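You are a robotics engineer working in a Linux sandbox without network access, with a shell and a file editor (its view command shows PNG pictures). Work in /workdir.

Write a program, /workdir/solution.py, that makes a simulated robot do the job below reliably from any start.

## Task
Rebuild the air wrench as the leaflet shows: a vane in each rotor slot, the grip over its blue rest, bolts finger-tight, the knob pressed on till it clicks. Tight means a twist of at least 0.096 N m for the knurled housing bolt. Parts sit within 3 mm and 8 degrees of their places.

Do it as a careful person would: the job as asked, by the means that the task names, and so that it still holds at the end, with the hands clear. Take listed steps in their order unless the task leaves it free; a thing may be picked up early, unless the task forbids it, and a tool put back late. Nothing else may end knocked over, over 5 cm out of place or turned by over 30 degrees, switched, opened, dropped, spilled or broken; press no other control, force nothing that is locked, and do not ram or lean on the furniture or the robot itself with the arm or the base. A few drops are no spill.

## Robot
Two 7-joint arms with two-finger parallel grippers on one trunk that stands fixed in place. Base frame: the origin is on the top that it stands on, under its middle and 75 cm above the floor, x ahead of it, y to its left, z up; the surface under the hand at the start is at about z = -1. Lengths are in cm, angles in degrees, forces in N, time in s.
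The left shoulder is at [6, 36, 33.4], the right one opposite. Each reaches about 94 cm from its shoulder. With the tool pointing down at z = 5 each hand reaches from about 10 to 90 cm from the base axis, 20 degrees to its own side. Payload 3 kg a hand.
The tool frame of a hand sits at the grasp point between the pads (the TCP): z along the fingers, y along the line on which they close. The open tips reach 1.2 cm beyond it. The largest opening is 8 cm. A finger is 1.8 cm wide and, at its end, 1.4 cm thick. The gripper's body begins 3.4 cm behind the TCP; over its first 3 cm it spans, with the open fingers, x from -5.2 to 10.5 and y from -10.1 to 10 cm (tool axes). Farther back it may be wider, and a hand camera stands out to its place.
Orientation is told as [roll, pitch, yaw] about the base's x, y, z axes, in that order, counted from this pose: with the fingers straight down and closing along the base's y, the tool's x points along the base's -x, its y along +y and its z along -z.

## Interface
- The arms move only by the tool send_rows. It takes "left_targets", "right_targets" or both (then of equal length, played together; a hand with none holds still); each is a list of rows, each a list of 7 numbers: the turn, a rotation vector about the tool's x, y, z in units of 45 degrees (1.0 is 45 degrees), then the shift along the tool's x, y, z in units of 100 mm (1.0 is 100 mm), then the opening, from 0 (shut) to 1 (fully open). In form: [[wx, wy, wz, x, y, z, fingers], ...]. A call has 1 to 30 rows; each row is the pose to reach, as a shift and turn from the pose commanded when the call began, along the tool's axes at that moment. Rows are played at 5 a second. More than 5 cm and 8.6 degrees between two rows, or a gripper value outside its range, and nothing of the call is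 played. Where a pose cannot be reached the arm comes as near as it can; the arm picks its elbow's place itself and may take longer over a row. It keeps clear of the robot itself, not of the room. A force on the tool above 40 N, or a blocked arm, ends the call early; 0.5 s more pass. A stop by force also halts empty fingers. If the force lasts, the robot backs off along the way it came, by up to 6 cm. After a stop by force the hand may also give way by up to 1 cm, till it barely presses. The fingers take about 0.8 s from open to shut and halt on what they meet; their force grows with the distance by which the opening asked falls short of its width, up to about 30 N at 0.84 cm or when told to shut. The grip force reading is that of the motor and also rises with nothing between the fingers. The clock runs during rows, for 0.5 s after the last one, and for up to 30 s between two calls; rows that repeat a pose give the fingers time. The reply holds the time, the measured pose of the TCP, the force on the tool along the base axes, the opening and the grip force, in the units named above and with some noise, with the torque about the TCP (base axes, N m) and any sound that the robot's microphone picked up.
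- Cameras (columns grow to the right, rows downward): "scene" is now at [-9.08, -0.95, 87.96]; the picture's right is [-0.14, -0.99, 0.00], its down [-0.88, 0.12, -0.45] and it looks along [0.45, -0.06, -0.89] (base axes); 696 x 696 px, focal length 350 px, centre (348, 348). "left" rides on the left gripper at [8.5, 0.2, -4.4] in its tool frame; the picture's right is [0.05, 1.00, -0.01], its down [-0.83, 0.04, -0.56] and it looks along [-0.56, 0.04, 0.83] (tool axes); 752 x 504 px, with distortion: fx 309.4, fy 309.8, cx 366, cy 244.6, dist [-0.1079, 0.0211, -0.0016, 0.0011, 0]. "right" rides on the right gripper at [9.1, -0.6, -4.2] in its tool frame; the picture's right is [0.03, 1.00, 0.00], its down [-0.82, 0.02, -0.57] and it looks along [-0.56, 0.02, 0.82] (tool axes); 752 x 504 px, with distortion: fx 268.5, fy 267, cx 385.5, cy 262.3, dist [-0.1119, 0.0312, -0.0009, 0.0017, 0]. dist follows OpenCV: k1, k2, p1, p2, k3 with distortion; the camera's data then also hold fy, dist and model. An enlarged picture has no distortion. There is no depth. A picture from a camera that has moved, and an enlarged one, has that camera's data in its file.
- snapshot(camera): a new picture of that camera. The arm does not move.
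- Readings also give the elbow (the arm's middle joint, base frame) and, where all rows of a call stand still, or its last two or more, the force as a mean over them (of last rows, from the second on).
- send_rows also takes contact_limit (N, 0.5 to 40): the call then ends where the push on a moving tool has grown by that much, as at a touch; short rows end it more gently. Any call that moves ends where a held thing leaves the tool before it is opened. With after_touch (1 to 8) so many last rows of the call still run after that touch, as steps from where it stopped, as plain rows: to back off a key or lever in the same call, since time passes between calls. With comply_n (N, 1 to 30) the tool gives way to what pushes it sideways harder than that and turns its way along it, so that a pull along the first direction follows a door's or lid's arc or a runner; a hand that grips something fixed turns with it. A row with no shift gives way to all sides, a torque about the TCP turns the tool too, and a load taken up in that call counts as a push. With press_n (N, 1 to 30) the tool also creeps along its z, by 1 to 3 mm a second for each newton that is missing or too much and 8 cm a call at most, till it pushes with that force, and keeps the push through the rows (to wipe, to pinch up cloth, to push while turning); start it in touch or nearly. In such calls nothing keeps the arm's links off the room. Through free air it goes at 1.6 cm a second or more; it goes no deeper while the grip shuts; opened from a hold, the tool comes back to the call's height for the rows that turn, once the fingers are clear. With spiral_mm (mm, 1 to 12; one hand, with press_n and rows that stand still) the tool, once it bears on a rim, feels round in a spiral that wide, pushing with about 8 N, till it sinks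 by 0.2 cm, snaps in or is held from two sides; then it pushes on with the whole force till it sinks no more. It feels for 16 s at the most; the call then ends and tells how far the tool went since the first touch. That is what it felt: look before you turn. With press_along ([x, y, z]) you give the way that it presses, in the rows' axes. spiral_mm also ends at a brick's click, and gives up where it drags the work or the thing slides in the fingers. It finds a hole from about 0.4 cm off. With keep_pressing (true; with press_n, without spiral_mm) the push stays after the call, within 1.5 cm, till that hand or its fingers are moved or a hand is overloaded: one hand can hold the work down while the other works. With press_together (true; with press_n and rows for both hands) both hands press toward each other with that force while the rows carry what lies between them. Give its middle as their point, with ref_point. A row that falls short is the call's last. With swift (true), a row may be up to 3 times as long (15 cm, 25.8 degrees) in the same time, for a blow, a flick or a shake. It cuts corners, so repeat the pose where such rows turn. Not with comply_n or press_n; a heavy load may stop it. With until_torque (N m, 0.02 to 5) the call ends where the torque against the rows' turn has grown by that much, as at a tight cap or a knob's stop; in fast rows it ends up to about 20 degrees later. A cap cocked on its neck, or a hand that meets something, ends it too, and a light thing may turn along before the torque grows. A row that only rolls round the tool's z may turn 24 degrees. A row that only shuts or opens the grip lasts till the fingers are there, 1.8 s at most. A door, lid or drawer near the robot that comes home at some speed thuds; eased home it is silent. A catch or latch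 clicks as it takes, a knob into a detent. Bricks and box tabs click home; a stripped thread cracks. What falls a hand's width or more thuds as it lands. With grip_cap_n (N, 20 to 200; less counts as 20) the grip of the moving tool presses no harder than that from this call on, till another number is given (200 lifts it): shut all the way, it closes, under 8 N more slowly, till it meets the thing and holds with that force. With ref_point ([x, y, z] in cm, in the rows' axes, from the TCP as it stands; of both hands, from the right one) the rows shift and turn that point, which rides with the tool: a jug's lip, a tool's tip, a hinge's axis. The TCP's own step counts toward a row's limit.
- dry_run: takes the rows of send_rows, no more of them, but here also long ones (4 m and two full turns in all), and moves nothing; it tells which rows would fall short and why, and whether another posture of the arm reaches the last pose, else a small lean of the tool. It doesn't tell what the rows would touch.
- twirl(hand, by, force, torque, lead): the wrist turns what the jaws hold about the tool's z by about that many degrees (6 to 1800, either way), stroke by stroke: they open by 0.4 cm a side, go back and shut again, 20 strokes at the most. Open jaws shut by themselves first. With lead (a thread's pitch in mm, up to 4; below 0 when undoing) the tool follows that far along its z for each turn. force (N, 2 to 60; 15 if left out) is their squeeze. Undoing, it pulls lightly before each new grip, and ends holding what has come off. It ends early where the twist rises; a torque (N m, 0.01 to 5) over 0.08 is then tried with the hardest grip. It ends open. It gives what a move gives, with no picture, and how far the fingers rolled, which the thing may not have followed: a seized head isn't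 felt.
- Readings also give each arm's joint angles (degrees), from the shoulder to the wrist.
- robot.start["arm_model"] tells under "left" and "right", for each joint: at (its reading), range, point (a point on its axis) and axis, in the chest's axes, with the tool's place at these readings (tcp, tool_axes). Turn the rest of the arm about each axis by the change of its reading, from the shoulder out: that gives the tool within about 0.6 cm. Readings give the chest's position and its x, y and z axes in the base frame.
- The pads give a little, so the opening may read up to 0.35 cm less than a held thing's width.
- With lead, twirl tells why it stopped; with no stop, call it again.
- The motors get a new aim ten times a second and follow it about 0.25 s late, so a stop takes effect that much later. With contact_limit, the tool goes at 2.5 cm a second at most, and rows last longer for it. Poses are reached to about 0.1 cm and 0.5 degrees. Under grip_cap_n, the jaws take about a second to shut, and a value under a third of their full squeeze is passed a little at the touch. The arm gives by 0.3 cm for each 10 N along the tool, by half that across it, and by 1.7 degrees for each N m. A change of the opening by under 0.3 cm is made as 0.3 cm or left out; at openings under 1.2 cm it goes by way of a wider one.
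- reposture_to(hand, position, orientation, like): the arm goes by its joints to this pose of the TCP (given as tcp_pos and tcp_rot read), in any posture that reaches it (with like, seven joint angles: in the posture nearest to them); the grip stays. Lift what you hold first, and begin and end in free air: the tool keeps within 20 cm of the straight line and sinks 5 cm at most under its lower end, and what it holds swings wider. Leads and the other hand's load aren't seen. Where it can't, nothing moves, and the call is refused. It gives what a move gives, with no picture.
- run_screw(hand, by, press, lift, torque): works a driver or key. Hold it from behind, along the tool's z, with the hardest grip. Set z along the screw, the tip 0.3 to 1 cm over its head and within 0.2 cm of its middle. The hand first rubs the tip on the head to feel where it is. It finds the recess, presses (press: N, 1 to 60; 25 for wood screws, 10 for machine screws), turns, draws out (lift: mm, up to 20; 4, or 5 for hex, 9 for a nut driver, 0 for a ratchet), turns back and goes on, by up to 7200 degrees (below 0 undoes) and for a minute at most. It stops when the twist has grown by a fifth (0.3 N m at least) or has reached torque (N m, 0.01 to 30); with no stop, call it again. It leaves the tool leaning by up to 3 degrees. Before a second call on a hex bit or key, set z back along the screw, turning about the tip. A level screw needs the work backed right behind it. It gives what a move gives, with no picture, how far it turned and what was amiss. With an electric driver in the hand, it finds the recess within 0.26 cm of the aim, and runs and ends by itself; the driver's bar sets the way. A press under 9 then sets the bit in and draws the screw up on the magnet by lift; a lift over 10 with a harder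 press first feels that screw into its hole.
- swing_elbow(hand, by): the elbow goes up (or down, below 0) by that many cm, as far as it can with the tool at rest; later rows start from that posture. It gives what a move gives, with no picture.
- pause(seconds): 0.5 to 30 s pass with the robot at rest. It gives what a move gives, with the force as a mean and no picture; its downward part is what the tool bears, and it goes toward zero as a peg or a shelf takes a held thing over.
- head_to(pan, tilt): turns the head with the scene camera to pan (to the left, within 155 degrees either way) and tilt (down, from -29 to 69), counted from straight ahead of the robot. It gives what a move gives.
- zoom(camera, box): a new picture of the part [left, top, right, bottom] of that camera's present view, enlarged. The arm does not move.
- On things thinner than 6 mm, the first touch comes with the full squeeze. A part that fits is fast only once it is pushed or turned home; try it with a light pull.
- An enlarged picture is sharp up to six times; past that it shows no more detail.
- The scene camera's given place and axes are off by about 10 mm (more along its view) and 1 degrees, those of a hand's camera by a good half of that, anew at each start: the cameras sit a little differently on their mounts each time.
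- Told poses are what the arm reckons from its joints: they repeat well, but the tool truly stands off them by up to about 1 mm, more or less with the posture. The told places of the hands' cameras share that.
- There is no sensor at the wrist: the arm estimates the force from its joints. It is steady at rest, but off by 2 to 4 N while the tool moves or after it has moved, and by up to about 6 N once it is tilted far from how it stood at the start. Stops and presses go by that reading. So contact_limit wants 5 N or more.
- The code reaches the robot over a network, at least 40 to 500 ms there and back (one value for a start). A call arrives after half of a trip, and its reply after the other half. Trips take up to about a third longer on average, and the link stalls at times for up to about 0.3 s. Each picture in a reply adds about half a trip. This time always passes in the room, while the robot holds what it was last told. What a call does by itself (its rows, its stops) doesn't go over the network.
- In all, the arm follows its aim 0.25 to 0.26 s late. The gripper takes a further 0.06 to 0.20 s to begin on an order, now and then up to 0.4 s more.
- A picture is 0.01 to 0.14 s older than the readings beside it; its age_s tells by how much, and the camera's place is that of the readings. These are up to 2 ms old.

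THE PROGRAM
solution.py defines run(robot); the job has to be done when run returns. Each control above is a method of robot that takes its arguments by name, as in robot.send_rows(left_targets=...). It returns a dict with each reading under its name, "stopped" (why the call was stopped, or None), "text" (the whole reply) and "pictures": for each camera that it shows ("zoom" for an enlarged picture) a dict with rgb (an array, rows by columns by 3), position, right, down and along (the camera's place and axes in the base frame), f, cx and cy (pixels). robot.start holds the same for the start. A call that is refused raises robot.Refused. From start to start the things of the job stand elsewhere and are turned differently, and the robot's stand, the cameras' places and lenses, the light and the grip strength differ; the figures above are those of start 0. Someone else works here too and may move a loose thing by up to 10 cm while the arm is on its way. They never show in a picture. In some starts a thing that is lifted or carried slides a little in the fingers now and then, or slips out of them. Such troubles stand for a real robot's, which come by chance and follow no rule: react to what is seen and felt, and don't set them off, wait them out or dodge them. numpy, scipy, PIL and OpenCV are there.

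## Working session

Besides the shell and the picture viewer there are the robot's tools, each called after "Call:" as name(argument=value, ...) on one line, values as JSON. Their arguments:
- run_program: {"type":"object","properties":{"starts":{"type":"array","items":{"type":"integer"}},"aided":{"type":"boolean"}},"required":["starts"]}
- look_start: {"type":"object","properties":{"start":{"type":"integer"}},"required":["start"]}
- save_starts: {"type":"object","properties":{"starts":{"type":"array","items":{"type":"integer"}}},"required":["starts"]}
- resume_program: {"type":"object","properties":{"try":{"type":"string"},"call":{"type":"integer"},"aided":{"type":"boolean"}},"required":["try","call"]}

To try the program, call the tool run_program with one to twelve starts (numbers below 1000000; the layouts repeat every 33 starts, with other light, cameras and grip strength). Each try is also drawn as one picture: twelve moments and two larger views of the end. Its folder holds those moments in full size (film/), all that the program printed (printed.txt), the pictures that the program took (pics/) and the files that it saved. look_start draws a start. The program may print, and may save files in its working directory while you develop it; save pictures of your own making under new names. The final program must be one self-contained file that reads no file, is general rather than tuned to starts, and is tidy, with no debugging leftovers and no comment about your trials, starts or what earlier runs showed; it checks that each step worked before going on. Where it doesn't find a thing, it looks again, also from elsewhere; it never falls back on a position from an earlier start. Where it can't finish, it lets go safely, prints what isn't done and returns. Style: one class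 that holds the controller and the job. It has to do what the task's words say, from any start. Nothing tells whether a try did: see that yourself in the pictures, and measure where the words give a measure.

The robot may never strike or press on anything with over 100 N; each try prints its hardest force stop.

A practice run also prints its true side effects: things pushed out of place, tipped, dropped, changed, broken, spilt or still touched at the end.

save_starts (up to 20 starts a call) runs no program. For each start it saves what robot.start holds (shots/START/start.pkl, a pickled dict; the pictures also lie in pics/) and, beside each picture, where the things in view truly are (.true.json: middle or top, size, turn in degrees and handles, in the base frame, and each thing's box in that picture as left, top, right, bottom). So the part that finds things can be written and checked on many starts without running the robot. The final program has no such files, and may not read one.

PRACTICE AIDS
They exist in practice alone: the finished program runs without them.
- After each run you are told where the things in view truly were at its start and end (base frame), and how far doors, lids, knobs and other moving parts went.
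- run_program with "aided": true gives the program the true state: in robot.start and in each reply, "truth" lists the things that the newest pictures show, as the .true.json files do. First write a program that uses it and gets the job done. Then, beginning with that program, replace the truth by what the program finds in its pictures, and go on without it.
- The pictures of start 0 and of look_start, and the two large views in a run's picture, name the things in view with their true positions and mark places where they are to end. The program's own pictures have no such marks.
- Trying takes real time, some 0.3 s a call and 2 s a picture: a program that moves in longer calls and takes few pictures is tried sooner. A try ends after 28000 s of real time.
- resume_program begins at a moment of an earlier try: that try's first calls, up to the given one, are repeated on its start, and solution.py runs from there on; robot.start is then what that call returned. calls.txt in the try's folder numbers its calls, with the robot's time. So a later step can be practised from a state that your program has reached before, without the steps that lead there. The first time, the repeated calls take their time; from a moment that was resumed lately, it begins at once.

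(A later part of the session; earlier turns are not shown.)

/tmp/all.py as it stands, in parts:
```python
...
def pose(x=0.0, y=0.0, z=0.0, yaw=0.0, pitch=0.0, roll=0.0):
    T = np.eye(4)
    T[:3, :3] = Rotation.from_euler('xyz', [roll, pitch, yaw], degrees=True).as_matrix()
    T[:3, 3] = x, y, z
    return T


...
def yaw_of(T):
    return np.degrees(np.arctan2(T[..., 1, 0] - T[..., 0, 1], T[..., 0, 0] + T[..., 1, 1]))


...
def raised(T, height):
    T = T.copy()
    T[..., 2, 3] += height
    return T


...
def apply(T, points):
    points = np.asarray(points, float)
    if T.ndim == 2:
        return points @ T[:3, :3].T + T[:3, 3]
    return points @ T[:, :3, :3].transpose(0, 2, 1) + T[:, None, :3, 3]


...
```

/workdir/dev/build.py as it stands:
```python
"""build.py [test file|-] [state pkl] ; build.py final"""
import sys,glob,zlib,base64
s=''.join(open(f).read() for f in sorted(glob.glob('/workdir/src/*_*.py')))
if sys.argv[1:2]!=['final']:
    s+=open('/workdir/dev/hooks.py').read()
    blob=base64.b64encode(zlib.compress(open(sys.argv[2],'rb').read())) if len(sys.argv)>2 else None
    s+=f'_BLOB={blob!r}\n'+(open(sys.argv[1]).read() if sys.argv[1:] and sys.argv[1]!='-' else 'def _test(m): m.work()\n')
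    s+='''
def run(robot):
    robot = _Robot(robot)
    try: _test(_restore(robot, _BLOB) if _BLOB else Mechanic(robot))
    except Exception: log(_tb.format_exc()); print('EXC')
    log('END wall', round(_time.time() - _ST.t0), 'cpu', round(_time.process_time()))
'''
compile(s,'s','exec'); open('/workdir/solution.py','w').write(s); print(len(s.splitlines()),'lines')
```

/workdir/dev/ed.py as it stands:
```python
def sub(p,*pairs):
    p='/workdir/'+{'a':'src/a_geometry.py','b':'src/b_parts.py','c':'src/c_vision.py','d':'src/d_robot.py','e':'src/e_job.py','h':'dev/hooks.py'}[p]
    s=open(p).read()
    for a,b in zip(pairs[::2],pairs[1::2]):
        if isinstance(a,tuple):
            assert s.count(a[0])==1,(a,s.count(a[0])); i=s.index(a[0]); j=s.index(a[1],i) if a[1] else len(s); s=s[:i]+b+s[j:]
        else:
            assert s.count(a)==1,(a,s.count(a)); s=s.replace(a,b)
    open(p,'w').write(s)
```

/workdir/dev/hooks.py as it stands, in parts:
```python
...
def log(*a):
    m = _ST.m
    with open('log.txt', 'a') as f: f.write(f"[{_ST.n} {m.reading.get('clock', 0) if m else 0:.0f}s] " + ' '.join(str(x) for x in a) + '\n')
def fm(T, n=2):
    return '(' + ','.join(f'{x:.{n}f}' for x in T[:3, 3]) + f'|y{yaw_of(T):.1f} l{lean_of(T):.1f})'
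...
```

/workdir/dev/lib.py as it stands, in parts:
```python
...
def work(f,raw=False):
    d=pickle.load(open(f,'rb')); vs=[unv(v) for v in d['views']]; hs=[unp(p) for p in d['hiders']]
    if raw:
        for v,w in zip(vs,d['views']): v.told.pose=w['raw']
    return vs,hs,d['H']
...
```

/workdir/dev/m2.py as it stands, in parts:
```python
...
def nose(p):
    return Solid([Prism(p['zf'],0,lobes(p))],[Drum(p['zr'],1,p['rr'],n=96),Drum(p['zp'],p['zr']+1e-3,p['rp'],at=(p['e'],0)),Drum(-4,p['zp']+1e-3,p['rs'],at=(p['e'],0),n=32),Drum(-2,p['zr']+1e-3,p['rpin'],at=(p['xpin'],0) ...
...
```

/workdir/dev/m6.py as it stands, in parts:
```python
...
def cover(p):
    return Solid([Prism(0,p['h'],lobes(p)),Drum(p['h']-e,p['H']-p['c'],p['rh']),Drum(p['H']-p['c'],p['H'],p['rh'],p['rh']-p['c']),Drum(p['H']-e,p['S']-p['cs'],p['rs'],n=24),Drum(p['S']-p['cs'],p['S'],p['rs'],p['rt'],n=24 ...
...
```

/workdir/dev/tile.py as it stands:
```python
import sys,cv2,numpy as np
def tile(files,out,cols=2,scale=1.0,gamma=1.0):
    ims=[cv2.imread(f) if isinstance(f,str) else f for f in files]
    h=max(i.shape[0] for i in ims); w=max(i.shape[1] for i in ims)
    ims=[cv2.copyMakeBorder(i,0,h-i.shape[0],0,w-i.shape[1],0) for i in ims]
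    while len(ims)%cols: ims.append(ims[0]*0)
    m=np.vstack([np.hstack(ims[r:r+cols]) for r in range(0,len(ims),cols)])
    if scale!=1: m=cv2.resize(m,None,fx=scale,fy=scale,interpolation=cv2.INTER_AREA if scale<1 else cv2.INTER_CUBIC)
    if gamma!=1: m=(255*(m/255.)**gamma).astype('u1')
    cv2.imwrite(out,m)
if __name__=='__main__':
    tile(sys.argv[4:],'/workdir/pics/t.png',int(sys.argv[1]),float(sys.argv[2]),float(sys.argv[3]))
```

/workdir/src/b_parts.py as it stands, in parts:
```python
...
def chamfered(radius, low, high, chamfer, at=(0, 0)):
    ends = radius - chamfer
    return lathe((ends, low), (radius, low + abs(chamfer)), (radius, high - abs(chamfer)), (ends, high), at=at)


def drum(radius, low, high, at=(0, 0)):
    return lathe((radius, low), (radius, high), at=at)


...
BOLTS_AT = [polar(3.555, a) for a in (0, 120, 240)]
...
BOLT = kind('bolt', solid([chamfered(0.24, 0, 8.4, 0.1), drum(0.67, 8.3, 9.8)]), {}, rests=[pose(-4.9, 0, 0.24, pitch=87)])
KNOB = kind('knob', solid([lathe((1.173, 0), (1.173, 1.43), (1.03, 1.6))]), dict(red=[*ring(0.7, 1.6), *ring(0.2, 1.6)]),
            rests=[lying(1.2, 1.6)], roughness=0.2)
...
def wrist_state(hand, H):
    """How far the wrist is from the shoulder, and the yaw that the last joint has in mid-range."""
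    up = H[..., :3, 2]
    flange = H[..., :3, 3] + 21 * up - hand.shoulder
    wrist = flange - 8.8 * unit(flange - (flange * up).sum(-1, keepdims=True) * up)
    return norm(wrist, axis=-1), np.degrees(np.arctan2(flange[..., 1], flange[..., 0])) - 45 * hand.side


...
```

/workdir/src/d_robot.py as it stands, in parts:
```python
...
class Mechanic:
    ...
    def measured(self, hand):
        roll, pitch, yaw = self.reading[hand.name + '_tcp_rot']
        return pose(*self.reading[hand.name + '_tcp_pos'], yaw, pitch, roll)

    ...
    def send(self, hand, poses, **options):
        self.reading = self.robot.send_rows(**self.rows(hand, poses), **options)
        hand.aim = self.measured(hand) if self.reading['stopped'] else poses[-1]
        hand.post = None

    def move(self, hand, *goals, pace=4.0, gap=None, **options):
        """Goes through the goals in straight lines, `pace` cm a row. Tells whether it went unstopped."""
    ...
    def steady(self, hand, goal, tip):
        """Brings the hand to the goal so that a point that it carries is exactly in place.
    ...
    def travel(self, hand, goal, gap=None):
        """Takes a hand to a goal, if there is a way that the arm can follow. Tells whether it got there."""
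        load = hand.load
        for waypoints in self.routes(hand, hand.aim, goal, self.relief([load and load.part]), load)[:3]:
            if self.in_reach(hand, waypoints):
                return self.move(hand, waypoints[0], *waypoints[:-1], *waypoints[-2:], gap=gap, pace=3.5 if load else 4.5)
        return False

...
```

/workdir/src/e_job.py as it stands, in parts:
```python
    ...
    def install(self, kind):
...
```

Call:
resume_program(try="024_start3", call=1080)

```text
start 3: the program ran to its end; ended at 1716 s after 33 calls; force stops 0; side effects: none; picture: runs/025_start3/film.png
truly, at the start (base frame, cm): motor bearing middle [29.0, 23.2, -0.4], turned -46.0 degrees; brass front plate middle [28.6, 36.6, -0.4], turned 57.0 degrees; slotted rotor middle [27.6, -1.1, 3.3], turned -30.0 degrees; dark motor cylinder middle [41.3, 24.5, 1.4], turned 147.0 degrees; silver rear plate middle [46.2, -14.3, 0.0], turned 74.0 degrees; motor bearing middle [10.2, 15.5, -0.4], turned -30.0 degrees; teal wrench housing middle [31.7, -24.3, 2.0], turned 93.0 degrees; black back cover middle [44.7, 8.9, 0.5], turned 72.0 degrees; knurled housing bolt middle [22.2, -17.4, 4.1], turned -93.0 degrees; knurled housing bolt middle [22.0, -21.4, 4.1], turned -93.0 degrees; knurled housing bolt middle [21.8, -25.4, 4.1], turned -93.0 degrees; red power knob middle [42.1, 53.9, 0.0], turned -165.0 degrees; leaflet middle [61.9, 16.2, 12.1], turned -88.0 degrees
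truly, at the end (base frame, cm): brass front plate middle [34.1, 5.7, 5.4], turned -93.0 degrees; dark motor cylinder middle [34.1, 5.7, 8.0], turned -91.0 degrees; silver rear plate middle [34.1, 5.7, 11.0], turned -92.0 degrees; motor bearing middle [34.1, 5.7, 11.4], turned -1.0 degrees; teal wrench housing middle [34.3, 11.9, 8.6], turned -92.0 degrees; black back cover middle [33.7, 5.9, 13.2], turned 148.0 degrees; knurled housing bolt middle [34.0, 2.1, 9.4], turned -66.0 degrees; knurled housing bolt middle [22.0, -21.4, 4.1], turned -93.0 degrees; knurled housing bolt middle [21.8, -25.4, 4.1], turned -93.0 degrees; red power knob middle [42.1, 53.9, 0.0], turned -165.0 degrees; leaflet middle [61.9, 16.2, 12.1], turned -88.0 degrees
```

```bash
cd /workdir; dev/lg $(ls runs | tail -1) 600 | grep -v "^left_\|^chest\|^head"
```

```text
[1090 1512s]    twirl right {'hand': 'right', 'by': 720, 'force': 15, 'torque': 0.14, 'lead': 0.05} [33.95, 2.11, 14.75] F [-2.3, 3.0, 0.8] gap 2.21 None {'fingers rolled': 720.0, 'strokes': 6}
[1090 1561s] clock: 1561.4
right_tcp_pos: [33.95, 2.11, 14.75]
right_tcp_rot: [-0.2, -0.9, 98.7]
right_ft_force: [-2.3, 3.0, 0.8]
right_mean force: [-2.04, 3.59, 0.35]
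right_wrist_torque: [-0.38, -0.35, 0.0]
right_finger_gap: 2.21
right_gripper_force: 0.0
right_joint angles: [30.3, 6.2, 22.9, 143.3, -3.8, 30.3, -42.5]
right_elbow: [13.89, -27.72, 63.99]
fingers rolled: 720.0
strokes: 6
[1090 1561s] (3.58,0.03,9.39|y-168.4 l0.9) (3.53,0.02,9.52|y-168.3 l0.0)
[1094 1564s] SEATED bolt (0.12,0.25,0.61|2.1,-0.7,-0.1) in nose (3.28,0.13,-0.49|y92.8 l2.2) sup 0.36
[1100 1573s]    twirl right {'hand': 'right', 'by': 1080, 'force': 15, 'torque': 0.14, 'lead': 0.05} [33.98, 2.13, 14.69] F [2.5, 1.2, 0.3] gap 2.21 None {'fingers rolled': 1040.0, 'strokes': 7}
[1100 1634s] clock: 1634.1
right_tcp_pos: [33.98, 2.13, 14.69]
right_tcp_rot: [0.1, -0.3, -41.6]
right_ft_force: [2.5, 1.2, 0.3]
right_mean force: [2.54, 1.16, 0.23]
right_wrist_torque: [-0.26, 0.2, 0.05]
right_finger_gap: 2.21
right_gripper_force: 0.0
right_joint angles: [36.1, 6.3, 17.3, 142.8, -4.2, 31.1, 98.5]
right_elbow: [13.69, -27.4, 63.91]
fingers rolled: 1040.0
strokes: 7
[1100 1634s] (3.56,0.06,9.33|y51.3 l0.3) (3.53,0.02,9.52|y-168.3 l0.0)
[1104 1640s] SEATED bolt (0.04,0.21,0.38|1.8,-0.2,-0.1) in nose (3.32,0.05,-0.72|y92.8 l1.8) sup 0.37
[1109 1647s]    twirl right {'hand': 'right', 'by': 1800, 'force': 15, 'torque': 0.14, 'lead': 0.05} [33.95, 2.11, 14.65] F [1.1, 1.6, 0.6] gap 2.16 None {'fingers rolled': 514.0, 'strokes': 9}
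[1109 1712s] clock: 1711.8
right_tcp_pos: [33.95, 2.11, 14.65]
right_tcp_rot: [0.0, 0.3, 39.9]
right_ft_force: [1.1, 1.6, 0.6]
right_mean force: [1.05, 1.55, 0.46]
right_wrist_torque: [-0.17, 0.14, 0.1]
right_finger_gap: 2.16
right_gripper_force: 0.0
right_joint angles: [32.4, 6.6, 20.8, 142.5, -4.3, 31.7, 16.9]
right_elbow: [14.0, -27.49, 63.91]
fingers rolled: 514.0
strokes: 9
[1109 1712s] (3.58,0.03,9.29|y132.8 l0.3) (3.53,0.02,9.52|y-168.3 l0.0)
[1113 1716s] SEATED bolt (-0.03,0.20,0.30|1.7,0.1,-0.0) in nose (3.33,-0.02,-0.80|y92.9 l1.7) sup 0.42
[1113 1716s] END wall 764 cpu 4
```

```bash
cd /workdir/runs/025_start3; grep -n -A26 "^\[1109 1712s\] clock" log.txt | tail -12 | cut -c1-300; python3 ../../dev/tile.py 1 1 1 o1113_seatbolt.jpg
```

```text
71-right_finger_gap: 2.16
72-right_gripper_force: 0.0
73-right_joint angles: [32.4, 6.6, 20.8, 142.5, -4.3, 31.7, 16.9]
74-right_elbow: [14.0, -27.49, 63.91]
75-chest position: [0.01, -0.0, 33.41]
76-chest axes: [[1.0, 0.0, 0.0], [0.0, 1.0, 0.0], [0.0, 0.0, 1.0]]
77-head pan, tilt: [0.1, 64.0]
78-fingers rolled: 514.0
79-strokes: 9
80-[1109 1712s] (3.58,0.03,9.29|y132.8 l0.3) (3.53,0.02,9.52|y-168.3 l0.0)
81-[1113 1716s] SEATED bolt (-0.03,0.20,0.30|1.7,0.1,-0.0) in nose (3.33,-0.02,-0.80|y92.9 l1.7) sup 0.42
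82-[1113 1716s] END wall 764 cpu 4
```

View /workdir/pics/t.png

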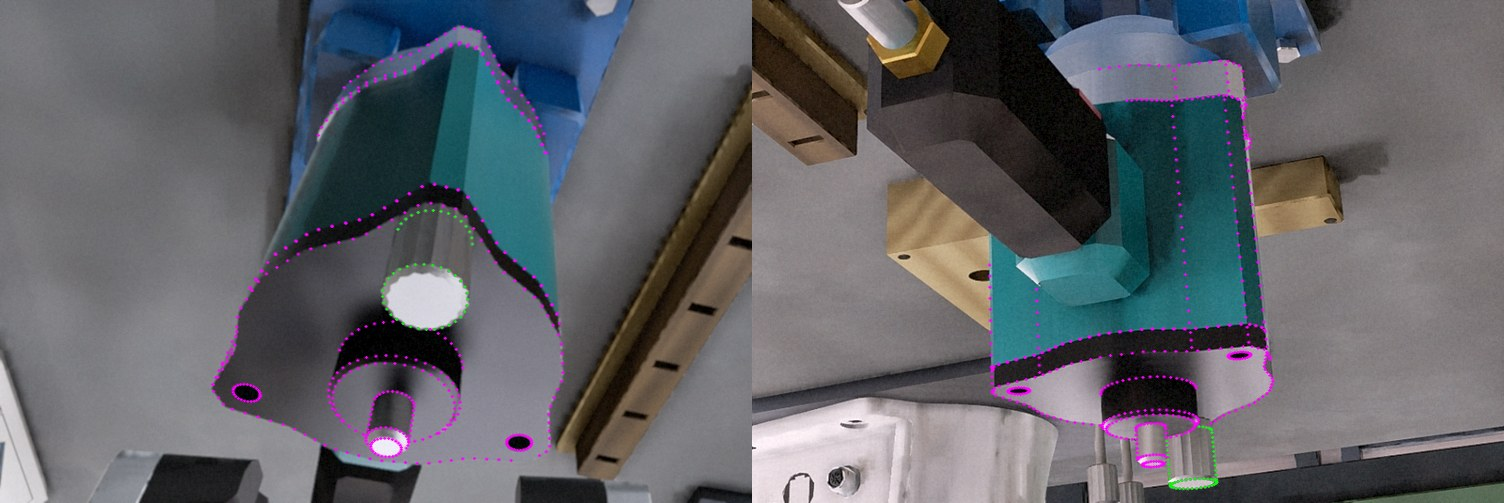

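```bash
cd /workdir/dev
python3 - <<'E'
from ed import sub
sub('b',"chamfered(0.24, 0, 8.4, 0.1), drum(0.67, 8.3, 9.8)","chamfered(0.24, 0, 8.1, 0.1), drum(0.67, 8, 9.8)")
E
cat > x6.py <<'E'
def _test(m):
    bolt = m.placed[-1]; hand = m.hands[0]; cover = m.placed[-2]
    hand.aim = m.measured(hand)
    H = pose(*apply(cover.pose, (*BOLTS_AT[0], 0))[:2], m.nose.pose[2, 3] + 8.4 + 1.2)
    H = H @ pose(yaw=wrist_state(hand, H)[1] + 60)
    m.move(hand, raised(H, 4), gap=2.4); m.move(hand, H, pace=0.5, contact_limit=7); m.steady(hand, H, H[:3, 3])
    def sweep(name, angles):
        out = []
        for a in angles:
            m.send(hand, [H @ pose(yaw=-a)] * 2)
            out.append(f"{a}:{m.reading['right_wrist_torque'][2]:.3f}/{yaw_of(inv(hand.aim) @ m.measured(hand)):.1f}")
        log(name, *out, m.reading['right_ft_force'], m.reading['right_finger_gap'], m.reading['right_gripper_force'])
    sweep('open', [3, 6, 9, 6, 3, 0, -3, -6, -3, 0])
    m.move(hand, H, gap=0)
    sweep('shut', [0, 0, 1, 2, 3, 4, 6, 8, 10, 12, 15, 18, 21, 24, 28, 32, 36, 40, 45, 50, 55, 60, 68, 76, 84, 92, 100])
    m.move(hand, hand.aim, gap=2.4)
    sweep('open', [100, 100, 103, 106])
    m.move(hand, raised(hand.aim, 4))
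E
python3 build.py x6.py ../runs/024_start3/s16*.pkl
```

```text
1615 lines
```

Call:
resume_program(try="025_start3", call=1113)

```text
start 3: the program ran to its end; ended at 1786 s after 56 calls; force stops 0; side effects: none; picture: runs/026_start3/film.png
truly, at the start (base frame, cm): motor bearing middle [29.0, 23.2, -0.4], turned -46.0 degrees; brass front plate middle [28.6, 36.6, -0.4], turned 57.0 degrees; slotted rotor middle [27.6, -1.1, 3.3], turned -30.0 degrees; dark motor cylinder middle [41.3, 24.5, 1.4], turned 147.0 degrees; silver rear plate middle [46.2, -14.3, 0.0], turned 74.0 degrees; motor bearing middle [10.2, 15.5, -0.4], turned -30.0 degrees; teal wrench housing middle [31.7, -24.3, 2.0], turned 93.0 degrees; black back cover middle [44.7, 8.9, 0.5], turned 72.0 degrees; knurled housing bolt middle [22.2, -17.4, 4.1], turned -93.0 degrees; knurled housing bolt middle [22.0, -21.4, 4.1], turned -93.0 degrees; knurled housing bolt middle [21.8, -25.4, 4.1], turned -93.0 degrees; red power knob middle [42.1, 53.9, 0.0], turned -165.0 degrees; leaflet middle [61.9, 16.2, 12.1], turned -88.0 degrees
truly, at the end (base frame, cm): teal wrench housing middle [34.3, 11.9, 8.6], turned -92.0 degrees; black back cover middle [33.7, 5.9, 13.2], turned 148.0 degrees; knurled housing bolt middle [34.0, 2.1, 9.4], turned -69.0 degrees; knurled housing bolt middle [22.0, -21.4, 4.1], turned -93.0 degrees; knurled housing bolt middle [21.8, -25.4, 4.1], turned -93.0 degrees; red power knob middle [42.1, 53.9, 0.0], turned -165.0 degrees; leaflet middle [61.9, 16.2, 12.1], turned -88.0 degrees
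```

```bash
cd /workdir; dev/lg $(ls runs | tail -1) 900
```

```text
[1102 1745s] open 3:0.040/0.2 6:-0.050/0.0 9:0.060/0.2 6:-0.040/0.0 3:-0.010/0.2 0:0.050/0.0 -3:0.040/-0.2 -6:-0.110/-0.2 -3:-0.040/0.2 0:0.060/-0.1 [-0.2, -0.7, -0.4] 2.37 0.0
[1130 1778s] shut 0:0.020/0.0 0:0.060/0.0 1:0.160/0.5 2:0.170/0.4 3:0.200/0.5 4:0.170/0.4 6:0.130/0.4 8:0.190/0.3 10:0.050/0.4 12:0.130/0.2 15:0.080/0.2 18:-0.050/0.3 21:-0.030/0.3 24:-0.010/0.3 28:0.180/0.3 32:0.090/0.2 36:0.130/0.3 40:0.060/0.3 45:0.100/0.2 50:-0.020/0.1 55:0.050/0.4 60:-0.040/0.0 68:0.070/0.3 76:0.210/0.3 84:0.100/0.3 92:0.090/0.4 100:0.180/0.4 [-2.4, -0.6, -0.2] 1.22 30.0
[1135 1784s] open 100:0.020/-0.2 100:0.010/-0.2 103:0.060/0.0 106:0.020/0.1 [0.1, 1.7, -1.2] 2.42 0.0
[1136 1785s] END wall 364 cpu 1
```

```bash
cd /workdir/dev; cat > x6.py <<'E'
def _test(m):
    bolt = m.placed[-1]; hand = m.hands[0]; cover = m.placed[-2]
    bolt.pose = pose(*apply(cover.pose, (*BOLTS_AT[0], 0))[:2], m.nose.pose[2, 3] - 0.8)
    hand.aim = m.measured(hand)
    H = pose(*apply(cover.pose, (*BOLTS_AT[0], 0))[:2], m.nose.pose[2, 3] + 8.5 + 1.2, yaw_of(m.nose.pose) + 180)
    m.move(hand, raised(H, 4), gap=2.4); m.move(hand, H, pace=0.5, contact_limit=7); m.steady(hand, H, H[:3, 3])
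    def sweep(name, gap):
        out = []
        for rep in range(2):
            m.move(hand, H @ pose(yaw=30)); m.move(hand, hand.aim, gap=gap)
            for a in range(-27, 31, 3):
                m.send(hand, [H @ pose(yaw=-a)] * 2)
                out.append((m.reading['right_wrist_torque'][2], yaw_of(inv(hand.aim) @ m.measured(hand))))
            g = m.reading['right_finger_gap']; m.move(hand, hand.aim, gap=2.4)
        log(name, np.mean(out, 0).round(3), np.std(out, 0).round(3), g)
    sweep('open', 2.4); sweep('shallow', 0)
    H = raised(H, -1.1); m.move(hand, H, pace=0.5, contact_limit=7)
    sweep('open', 2.4); sweep('deep', 0)
    m.move(hand, raised(hand.aim, 5))
    for k in (BOLT, BOLT, KNOB): m.install(k)
E
python3 build.py x6.py ../runs/024_start3/s16*.pkl
```

```text
1617 lines
```

Call:
resume_program(try="025_start3", call=1113)

```text
start 3: the program ran to its end; ended at 2093 s after 310 calls; force stops 0; side effects: none; picture: runs/027_start3/film.png
truly, at the start (base frame, cm): motor bearing middle [29.0, 23.2, -0.4], turned -46.0 degrees; brass front plate middle [28.6, 36.6, -0.4], turned 57.0 degrees; slotted rotor middle [27.6, -1.1, 3.3], turned -30.0 degrees; dark motor cylinder middle [41.3, 24.5, 1.4], turned 147.0 degrees; silver rear plate middle [46.2, -14.3, 0.0], turned 74.0 degrees; motor bearing middle [10.2, 15.5, -0.4], turned -30.0 degrees; teal wrench housing middle [31.7, -24.3, 2.0], turned 93.0 degrees; black back cover middle [44.7, 8.9, 0.5], turned 72.0 degrees; knurled housing bolt middle [22.2, -17.4, 4.1], turned -93.0 degrees; knurled housing bolt middle [22.0, -21.4, 4.1], turned -93.0 degrees; knurled housing bolt middle [21.8, -25.4, 4.1], turned -93.0 degrees; red power knob middle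 [42.1, 53.9, 0.0], turned -165.0 degrees; leaflet middle [61.9, 16.2, 12.1], turned -88.0 degrees
truly, at the end (base frame, cm): teal wrench housing middle [34.3, 11.9, 8.6], turned -92.0 degrees; black back cover middle [33.8, 5.9, 13.2], turned 147.0 degrees; knurled housing bolt middle [34.0, 2.1, 9.4], turned -75.0 degrees; knurled housing bolt middle [37.3, 7.3, 9.9], turned 44.0 degrees; knurled housing bolt middle [21.8, -25.4, 4.1], turned -93.0 degrees; red power knob middle [42.1, 53.9, 0.0], turned -165.0 degrees; leaflet middle [61.9, 16.2, 12.1], turned -88.0 degrees
EXC
```

```bash
cd /workdir; dev/lg $(ls runs | tail -1) 300
```

```text
[1134 1781s] open [0.044 0.004] [0.068 0.148] 2.37
[1180 1838s] shallow [0.1   0.062] [0.087 0.134] 1.22
[1227 1895s] open [0.032 0.029] [0.071 0.176] 2.42
[1273 1951s] deep [0.116 0.192] [0.088 0.181] 1.29
[1274 1952s] ===== bolt 16 wall 309
[1284 1960s] plan bolt (21.82,-21.30,-0.86|y0.0 l1.4) right cost 2.9 w1.38 pick (22.3,-21.2,8.8|y40.4 l30.5) put (37.0,7.3,14.7|y177.1 l30.0) lift 0.00
[1291 1975s] close True (21.85,-21.31,-0.81|y-0.0 l1.3) chg (0.02,-0.00,0.05|0.1,-0.2,-0.0) sup 0.26
[1293 1977s] still True (-0.04,0.02,-0.00|0.0,-0.0,-0.0) sup 0.20
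[1301 1990s] show ok (-0.07,-0.06,0.09|-0.1,0.3,-0.0) sup 0.51
[1310 2001s] load ok (0.02,0.01,-0.00|-0.0,-0.0,-0.0) sup 0.51
[1316 2010s]   push 4N left -0.05: 7.41/-0 6.75/1 xy [-1.88  2.96] F [-1.  1. -1.]
[1318 2010s] load ok (-0.01,0.00,0.01|0.0,0.1,0.0) sup 0.50
[1324 2018s]   push 7N left 4.81: 6.42/-0 5.80/7 5.81/13 5.80/0 xy [-1.87  3.01] F [ 0.  1. 10.]
[1329 2023s] show ok (-0.02,0.04,-0.01|0.2,0.2,0.0) sup 0.54
[1332 2026s] load ok (-0.00,-0.02,0.00|-0.0,-0.0,0.0) sup 0.50
[1338 2034s]   push 4N left -0.01: 7.46/1 6.79/1 xy [-1.86  2.99] F [-1. -2. -0.]
[1340 2034s] load ok (0.00,0.02,0.01|0.0,0.0,0.0) sup 0.47
[1360 2058s]   push 7N left -0.02: 6.47/0 3.26/3 2.65/3 1.46/3 0.97/1 xy [-1.85  3.07] F [-1.  3. -3.]
[1364 2062s]   push 7N left -0.00: 0.69/2 -0.31/-1 xy [-1.78  3.08] F [-2. -0. -1.]
[1364 2062s] let go at (-1.78,3.08,-0.31|y-129.8 l0.1) F [-1.3, -0.7, -1.5]
[1369 2066s] SEATED bolt (-0.23,-0.10,-0.02|-0.7,1.4,0.0) in nose (-2.01,2.98,-0.32|y0.0 l1.6) sup 0.43
[1369 2066s] ===== bolt 17 wall 449
[1383 2078s] plan bolt (21.58,-25.27,-0.86|y0.3 l1.8) right cost 4.1 w1.38 pick (22.1,-25.3,8.8|y30.8 l30.9) put (31.4,7.6,14.7|y-2.9 l30.0) lift 0.00
[1390 2093s] close False (21.58,-25.27,-0.86|y0.3 l1.8) chg (0.00,0.00,-0.00|0.0,0.0,0.0) sup 0.28
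LookupError: the bolt is not where it was

[1390 2093s] END wall 470 cpu 13
```

```bash
cd /workdir/dev; cat > x6.py <<'E'
def _test(m):
    hand = m.hands[0]; cover = m.placed[-3]
    hand.aim = m.measured(hand)
    H = pose(*apply(cover.pose, (*BOLTS_AT[1], 0))[:2], m.nose.pose[2, 3] + 8.85 + 1.2, yaw_of(m.nose.pose) + 120)
    m.travel(hand, raised(H, 4), gap=2.4); m.move(hand, H, pace=0.5, contact_limit=7); m.steady(hand, H, H[:3, 3])
    for by in (1800, 900):
        m.reading = m.robot.twirl(hand=hand.name, by=by, force=15, torque=0.12, lead=0.8); log(fm(inv(m.nose.pose) @ m.measured(hand)), 'wall', round(_time.time() - _ST.t0))
    hand.aim = m.measured(hand)
    def sweep(name, gap, limits, pace):
        for lim in limits:
            m.move(hand, H @ pose(yaw=30)); m.move(hand, hand.aim, gap=gap)
            m.send(hand, [H @ pose(yaw=30 - a) for a in np.arange(pace, 60.1, pace)], until_torque=lim)
            log(name, lim, 'turned', round(30 - yaw_of(inv(H) @ m.measured(hand)), 1), m.reading['right_wrist_torque'][2])
            stop = m.reading['stopped']; m.move(hand, hand.aim, gap=2.4)
            if not stop: break
    H = raised(H, -0.45)
    sweep('open', 2.4, (0.02, 0.04, 0.06, 0.08, 0.1, 0.13), 3); sweep('shallow', 0, (0.1, 0.13, 0.16, 0.2, 0.25, 0.3), 3)
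    H = raised(H, -1.05); m.move(hand, raised(H, 1)); m.move(hand, H, pace=0.5, contact_limit=7)
    sweep('deep', 0, (0.1, 0.13, 0.16, 0.2, 0.25, 0.3), 3); sweep('deepfast', 0, (0.16, 0.2, 0.25, 0.3), 20)
    m.move(hand, raised(hand.aim, 5))
E
python3 build.py x6.py ../runs/027_start3/s17*.pkl; cd ../runs/027_start3; python3 ../../dev/tile.py 1 1 1 o1390_closebolt.jpg o1291_closebolt.jpg
```

```text
1617 lines
```

Call:
resume_program(try="027_start3", call=1402)

```text
start 3: the program ran to its end; ended at 2300 s after 66 calls; force stops 0; side effects: none; picture: runs/028_start3/film.png
truly, at the start (base frame, cm): motor bearing middle [29.0, 23.2, -0.4], turned -46.0 degrees; brass front plate middle [28.6, 36.6, -0.4], turned 57.0 degrees; slotted rotor middle [27.6, -1.1, 3.3], turned -30.0 degrees; dark motor cylinder middle [41.3, 24.5, 1.4], turned 147.0 degrees; silver rear plate middle [46.2, -14.3, 0.0], turned 74.0 degrees; motor bearing middle [10.2, 15.5, -0.4], turned -30.0 degrees; teal wrench housing middle [31.7, -24.3, 2.0], turned 93.0 degrees; black back cover middle [44.7, 8.9, 0.5], turned 72.0 degrees; knurled housing bolt middle [22.2, -17.4, 4.1], turned -93.0 degrees; knurled housing bolt middle [22.0, -21.4, 4.1], turned -93.0 degrees; knurled housing bolt middle [21.8, -25.4, 4.1], turned -93.0 degrees; red power knob middle [42.1, 53.9, 0.0], turned -165.0 degrees; leaflet middle [61.9, 16.2, 12.1], turned -88.0 degrees
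truly, at the end (base frame, cm): teal wrench housing middle [34.4, 11.9, 8.6], turned -92.0 degrees; black back cover middle [33.8, 5.9, 13.2], turned 147.0 degrees; knurled housing bolt middle [34.0, 2.1, 9.4], turned -75.0 degrees; knurled housing bolt middle [37.3, 7.3, 9.4], turned 34.0 degrees; knurled housing bolt middle [21.8, -25.4, 4.1], turned -93.0 degrees; red power knob middle [42.1, 53.9, 0.0], turned -165.0 degrees; leaflet middle [61.9, 16.2, 12.1], turned -88.0 degrees
```

```bash
cd /workdir; grep -n " 2066\.\| 2065\." runs/027_start3/calls.txt; dev/lg $(ls runs | tail -1) 400
```

```text
1399:1399 2065.2 s send_rows
1400:1400 2066.5 s send_rows
1401:1401 2066.7 s zoom
[1379 2083s]    twirl right {'hand': 'right', 'by': 1800, 'force': 15, 'torque': 0.12, 'lead': 0.8} [37.31, 7.34, 15.06] F [-0.2, 1.0, 1.3] gap 2.09 None {'fingers rolled': 1150.0, 'strokes': 7}
[1379 2153s] (-1.81,3.12,9.70|y49.1 l0.7) wall 503
[1380 2153s]    twirl right {'hand': 'right', 'by': 900, 'force': 15, 'torque': 0.12, 'lead': 0.8} [37.3, 7.28, 14.88] F [0.8, 0.8, -0.2] gap 2.16 None {'fingers rolled': 900.0, 'strokes': 6}
[1380 2211s] (-1.75,3.11,9.52|y48.5 l0.4) wall 571
[1383 2216s]    send_rows right {'until_torque': 0.02} [37.26, 7.34, 14.92] F [-1.0, 2.3, -1.4] gap 2.46 stopped in row 2 (right hand): the torque grew by the amount asked; the commanded pose is now the measured one 
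[1383 2217s] open 0.02 turned 1.6 0.01
[1387 2220s]    send_rows right {'until_torque': 0.04} [37.2, 7.29, 14.99] F [-0.2, 4.1, -1.0] gap 2.46 None 
[1387 2225s] open 0.04 turned 60.3 0.08
[1391 2230s]    send_rows right {'until_torque': 0.1} [37.28, 7.31, 15.01] F [3.0, -1.5, 3.2] gap 1.22 None 
[1391 2235s] shallow 0.1 turned 59.9 0.01
[1397 2243s]    send_rows right {'until_torque': 0.1} [37.27, 7.3, 13.88] F [-0.3, 0.6, 0.5] gap 1.29 stopped in row 17 (right hand): the torque grew by the amount asked; the commanded pose is now the measured on 
[1397 2247s] deep 0.1 turned 44.9 -0.1
[1401 2252s]    send_rows right {'until_torque': 0.13} [37.29, 7.3, 13.87] F [0.6, 0.0, 1.1] gap 1.29 stopped in row 4 (right hand): the torque grew by the amount asked; the commanded pose is now the measured one 
[1401 2254s] deep 0.13 turned 5.1 -0.15
[1405 2258s]    send_rows right {'until_torque': 0.16} [37.3, 7.33, 13.96] F [0.0, -1.1, 2.0] gap 1.29 stopped in row 3 (right hand): the torque grew by the amount asked; the commanded pose is now the measured one 
[1405 2259s] deep 0.16 turned 2.5 -0.15
[1409 2262s]    send_rows right {'until_torque': 0.2} [37.29, 7.3, 13.97] F [0.6, 0.6, 0.6] gap 1.29 stopped in row 3 (right hand): the torque grew by the amount asked; the commanded pose is now the measured one 
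[1409 2264s] deep 0.2 turned 5.1 -0.02
[1413 2268s]    send_rows right {'until_torque': 0.25} [37.3, 7.32, 13.88] F [0.6, 1.3, 2.7] gap 1.29 stopped in row 2 (right hand): the torque grew by the amount asked; the commanded pose is now the measured one 
[1413 2269s] deep 0.25 turned 1.0 -0.07
[1417 2272s]    send_rows right {'until_torque': 0.3} [37.35, 7.36, 13.86] F [0.7, 2.6, 0.4] gap 1.31 stopped in row 7 (right hand): the torque grew by the amount asked; the commanded pose is now the measured one 
[1417 2276s] deep 0.3 turned 14.6 -0.05
[1421 2280s]    send_rows right {'until_torque': 0.16} [37.27, 7.28, 13.95] F [1.2, -0.8, 0.8] gap 1.31 stopped in row 2 (right hand): the torque grew by the amount asked; the commanded pose is now the measured one 
[1421 2281s] deepfast 0.16 turned 4.5 -0.02
[1425 2285s]    send_rows right {'until_torque': 0.2} [37.29, 7.32, 13.95] F [1.2, -1.0, 0.4] gap 1.31 stopped in row 2 (right hand): the torque grew by the amount asked; the commanded pose is now the measured one 
[1425 2286s] deepfast 0.2 turned 8.4 0.14
[1429 2290s]    send_rows right {'until_torque': 0.25} [37.32, 7.33, 13.89] F [0.6, 0.9, -2.1] gap 1.29 stopped in row 3 (right hand): the torque grew by the amount asked; the commanded pose is now the measured one 
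[1429 2291s] deepfast 0.25 turned 15.9 0.06
[1433 2295s]    send_rows right {'until_torque': 0.3} [37.27, 7.3, 13.89] F [2.5, -1.6, 1.0] gap 1.29 None 
[1433 2297s] deepfast 0.3 turned 59.9 0.2
[1435 2300s] END wall 709 cpu 1
```

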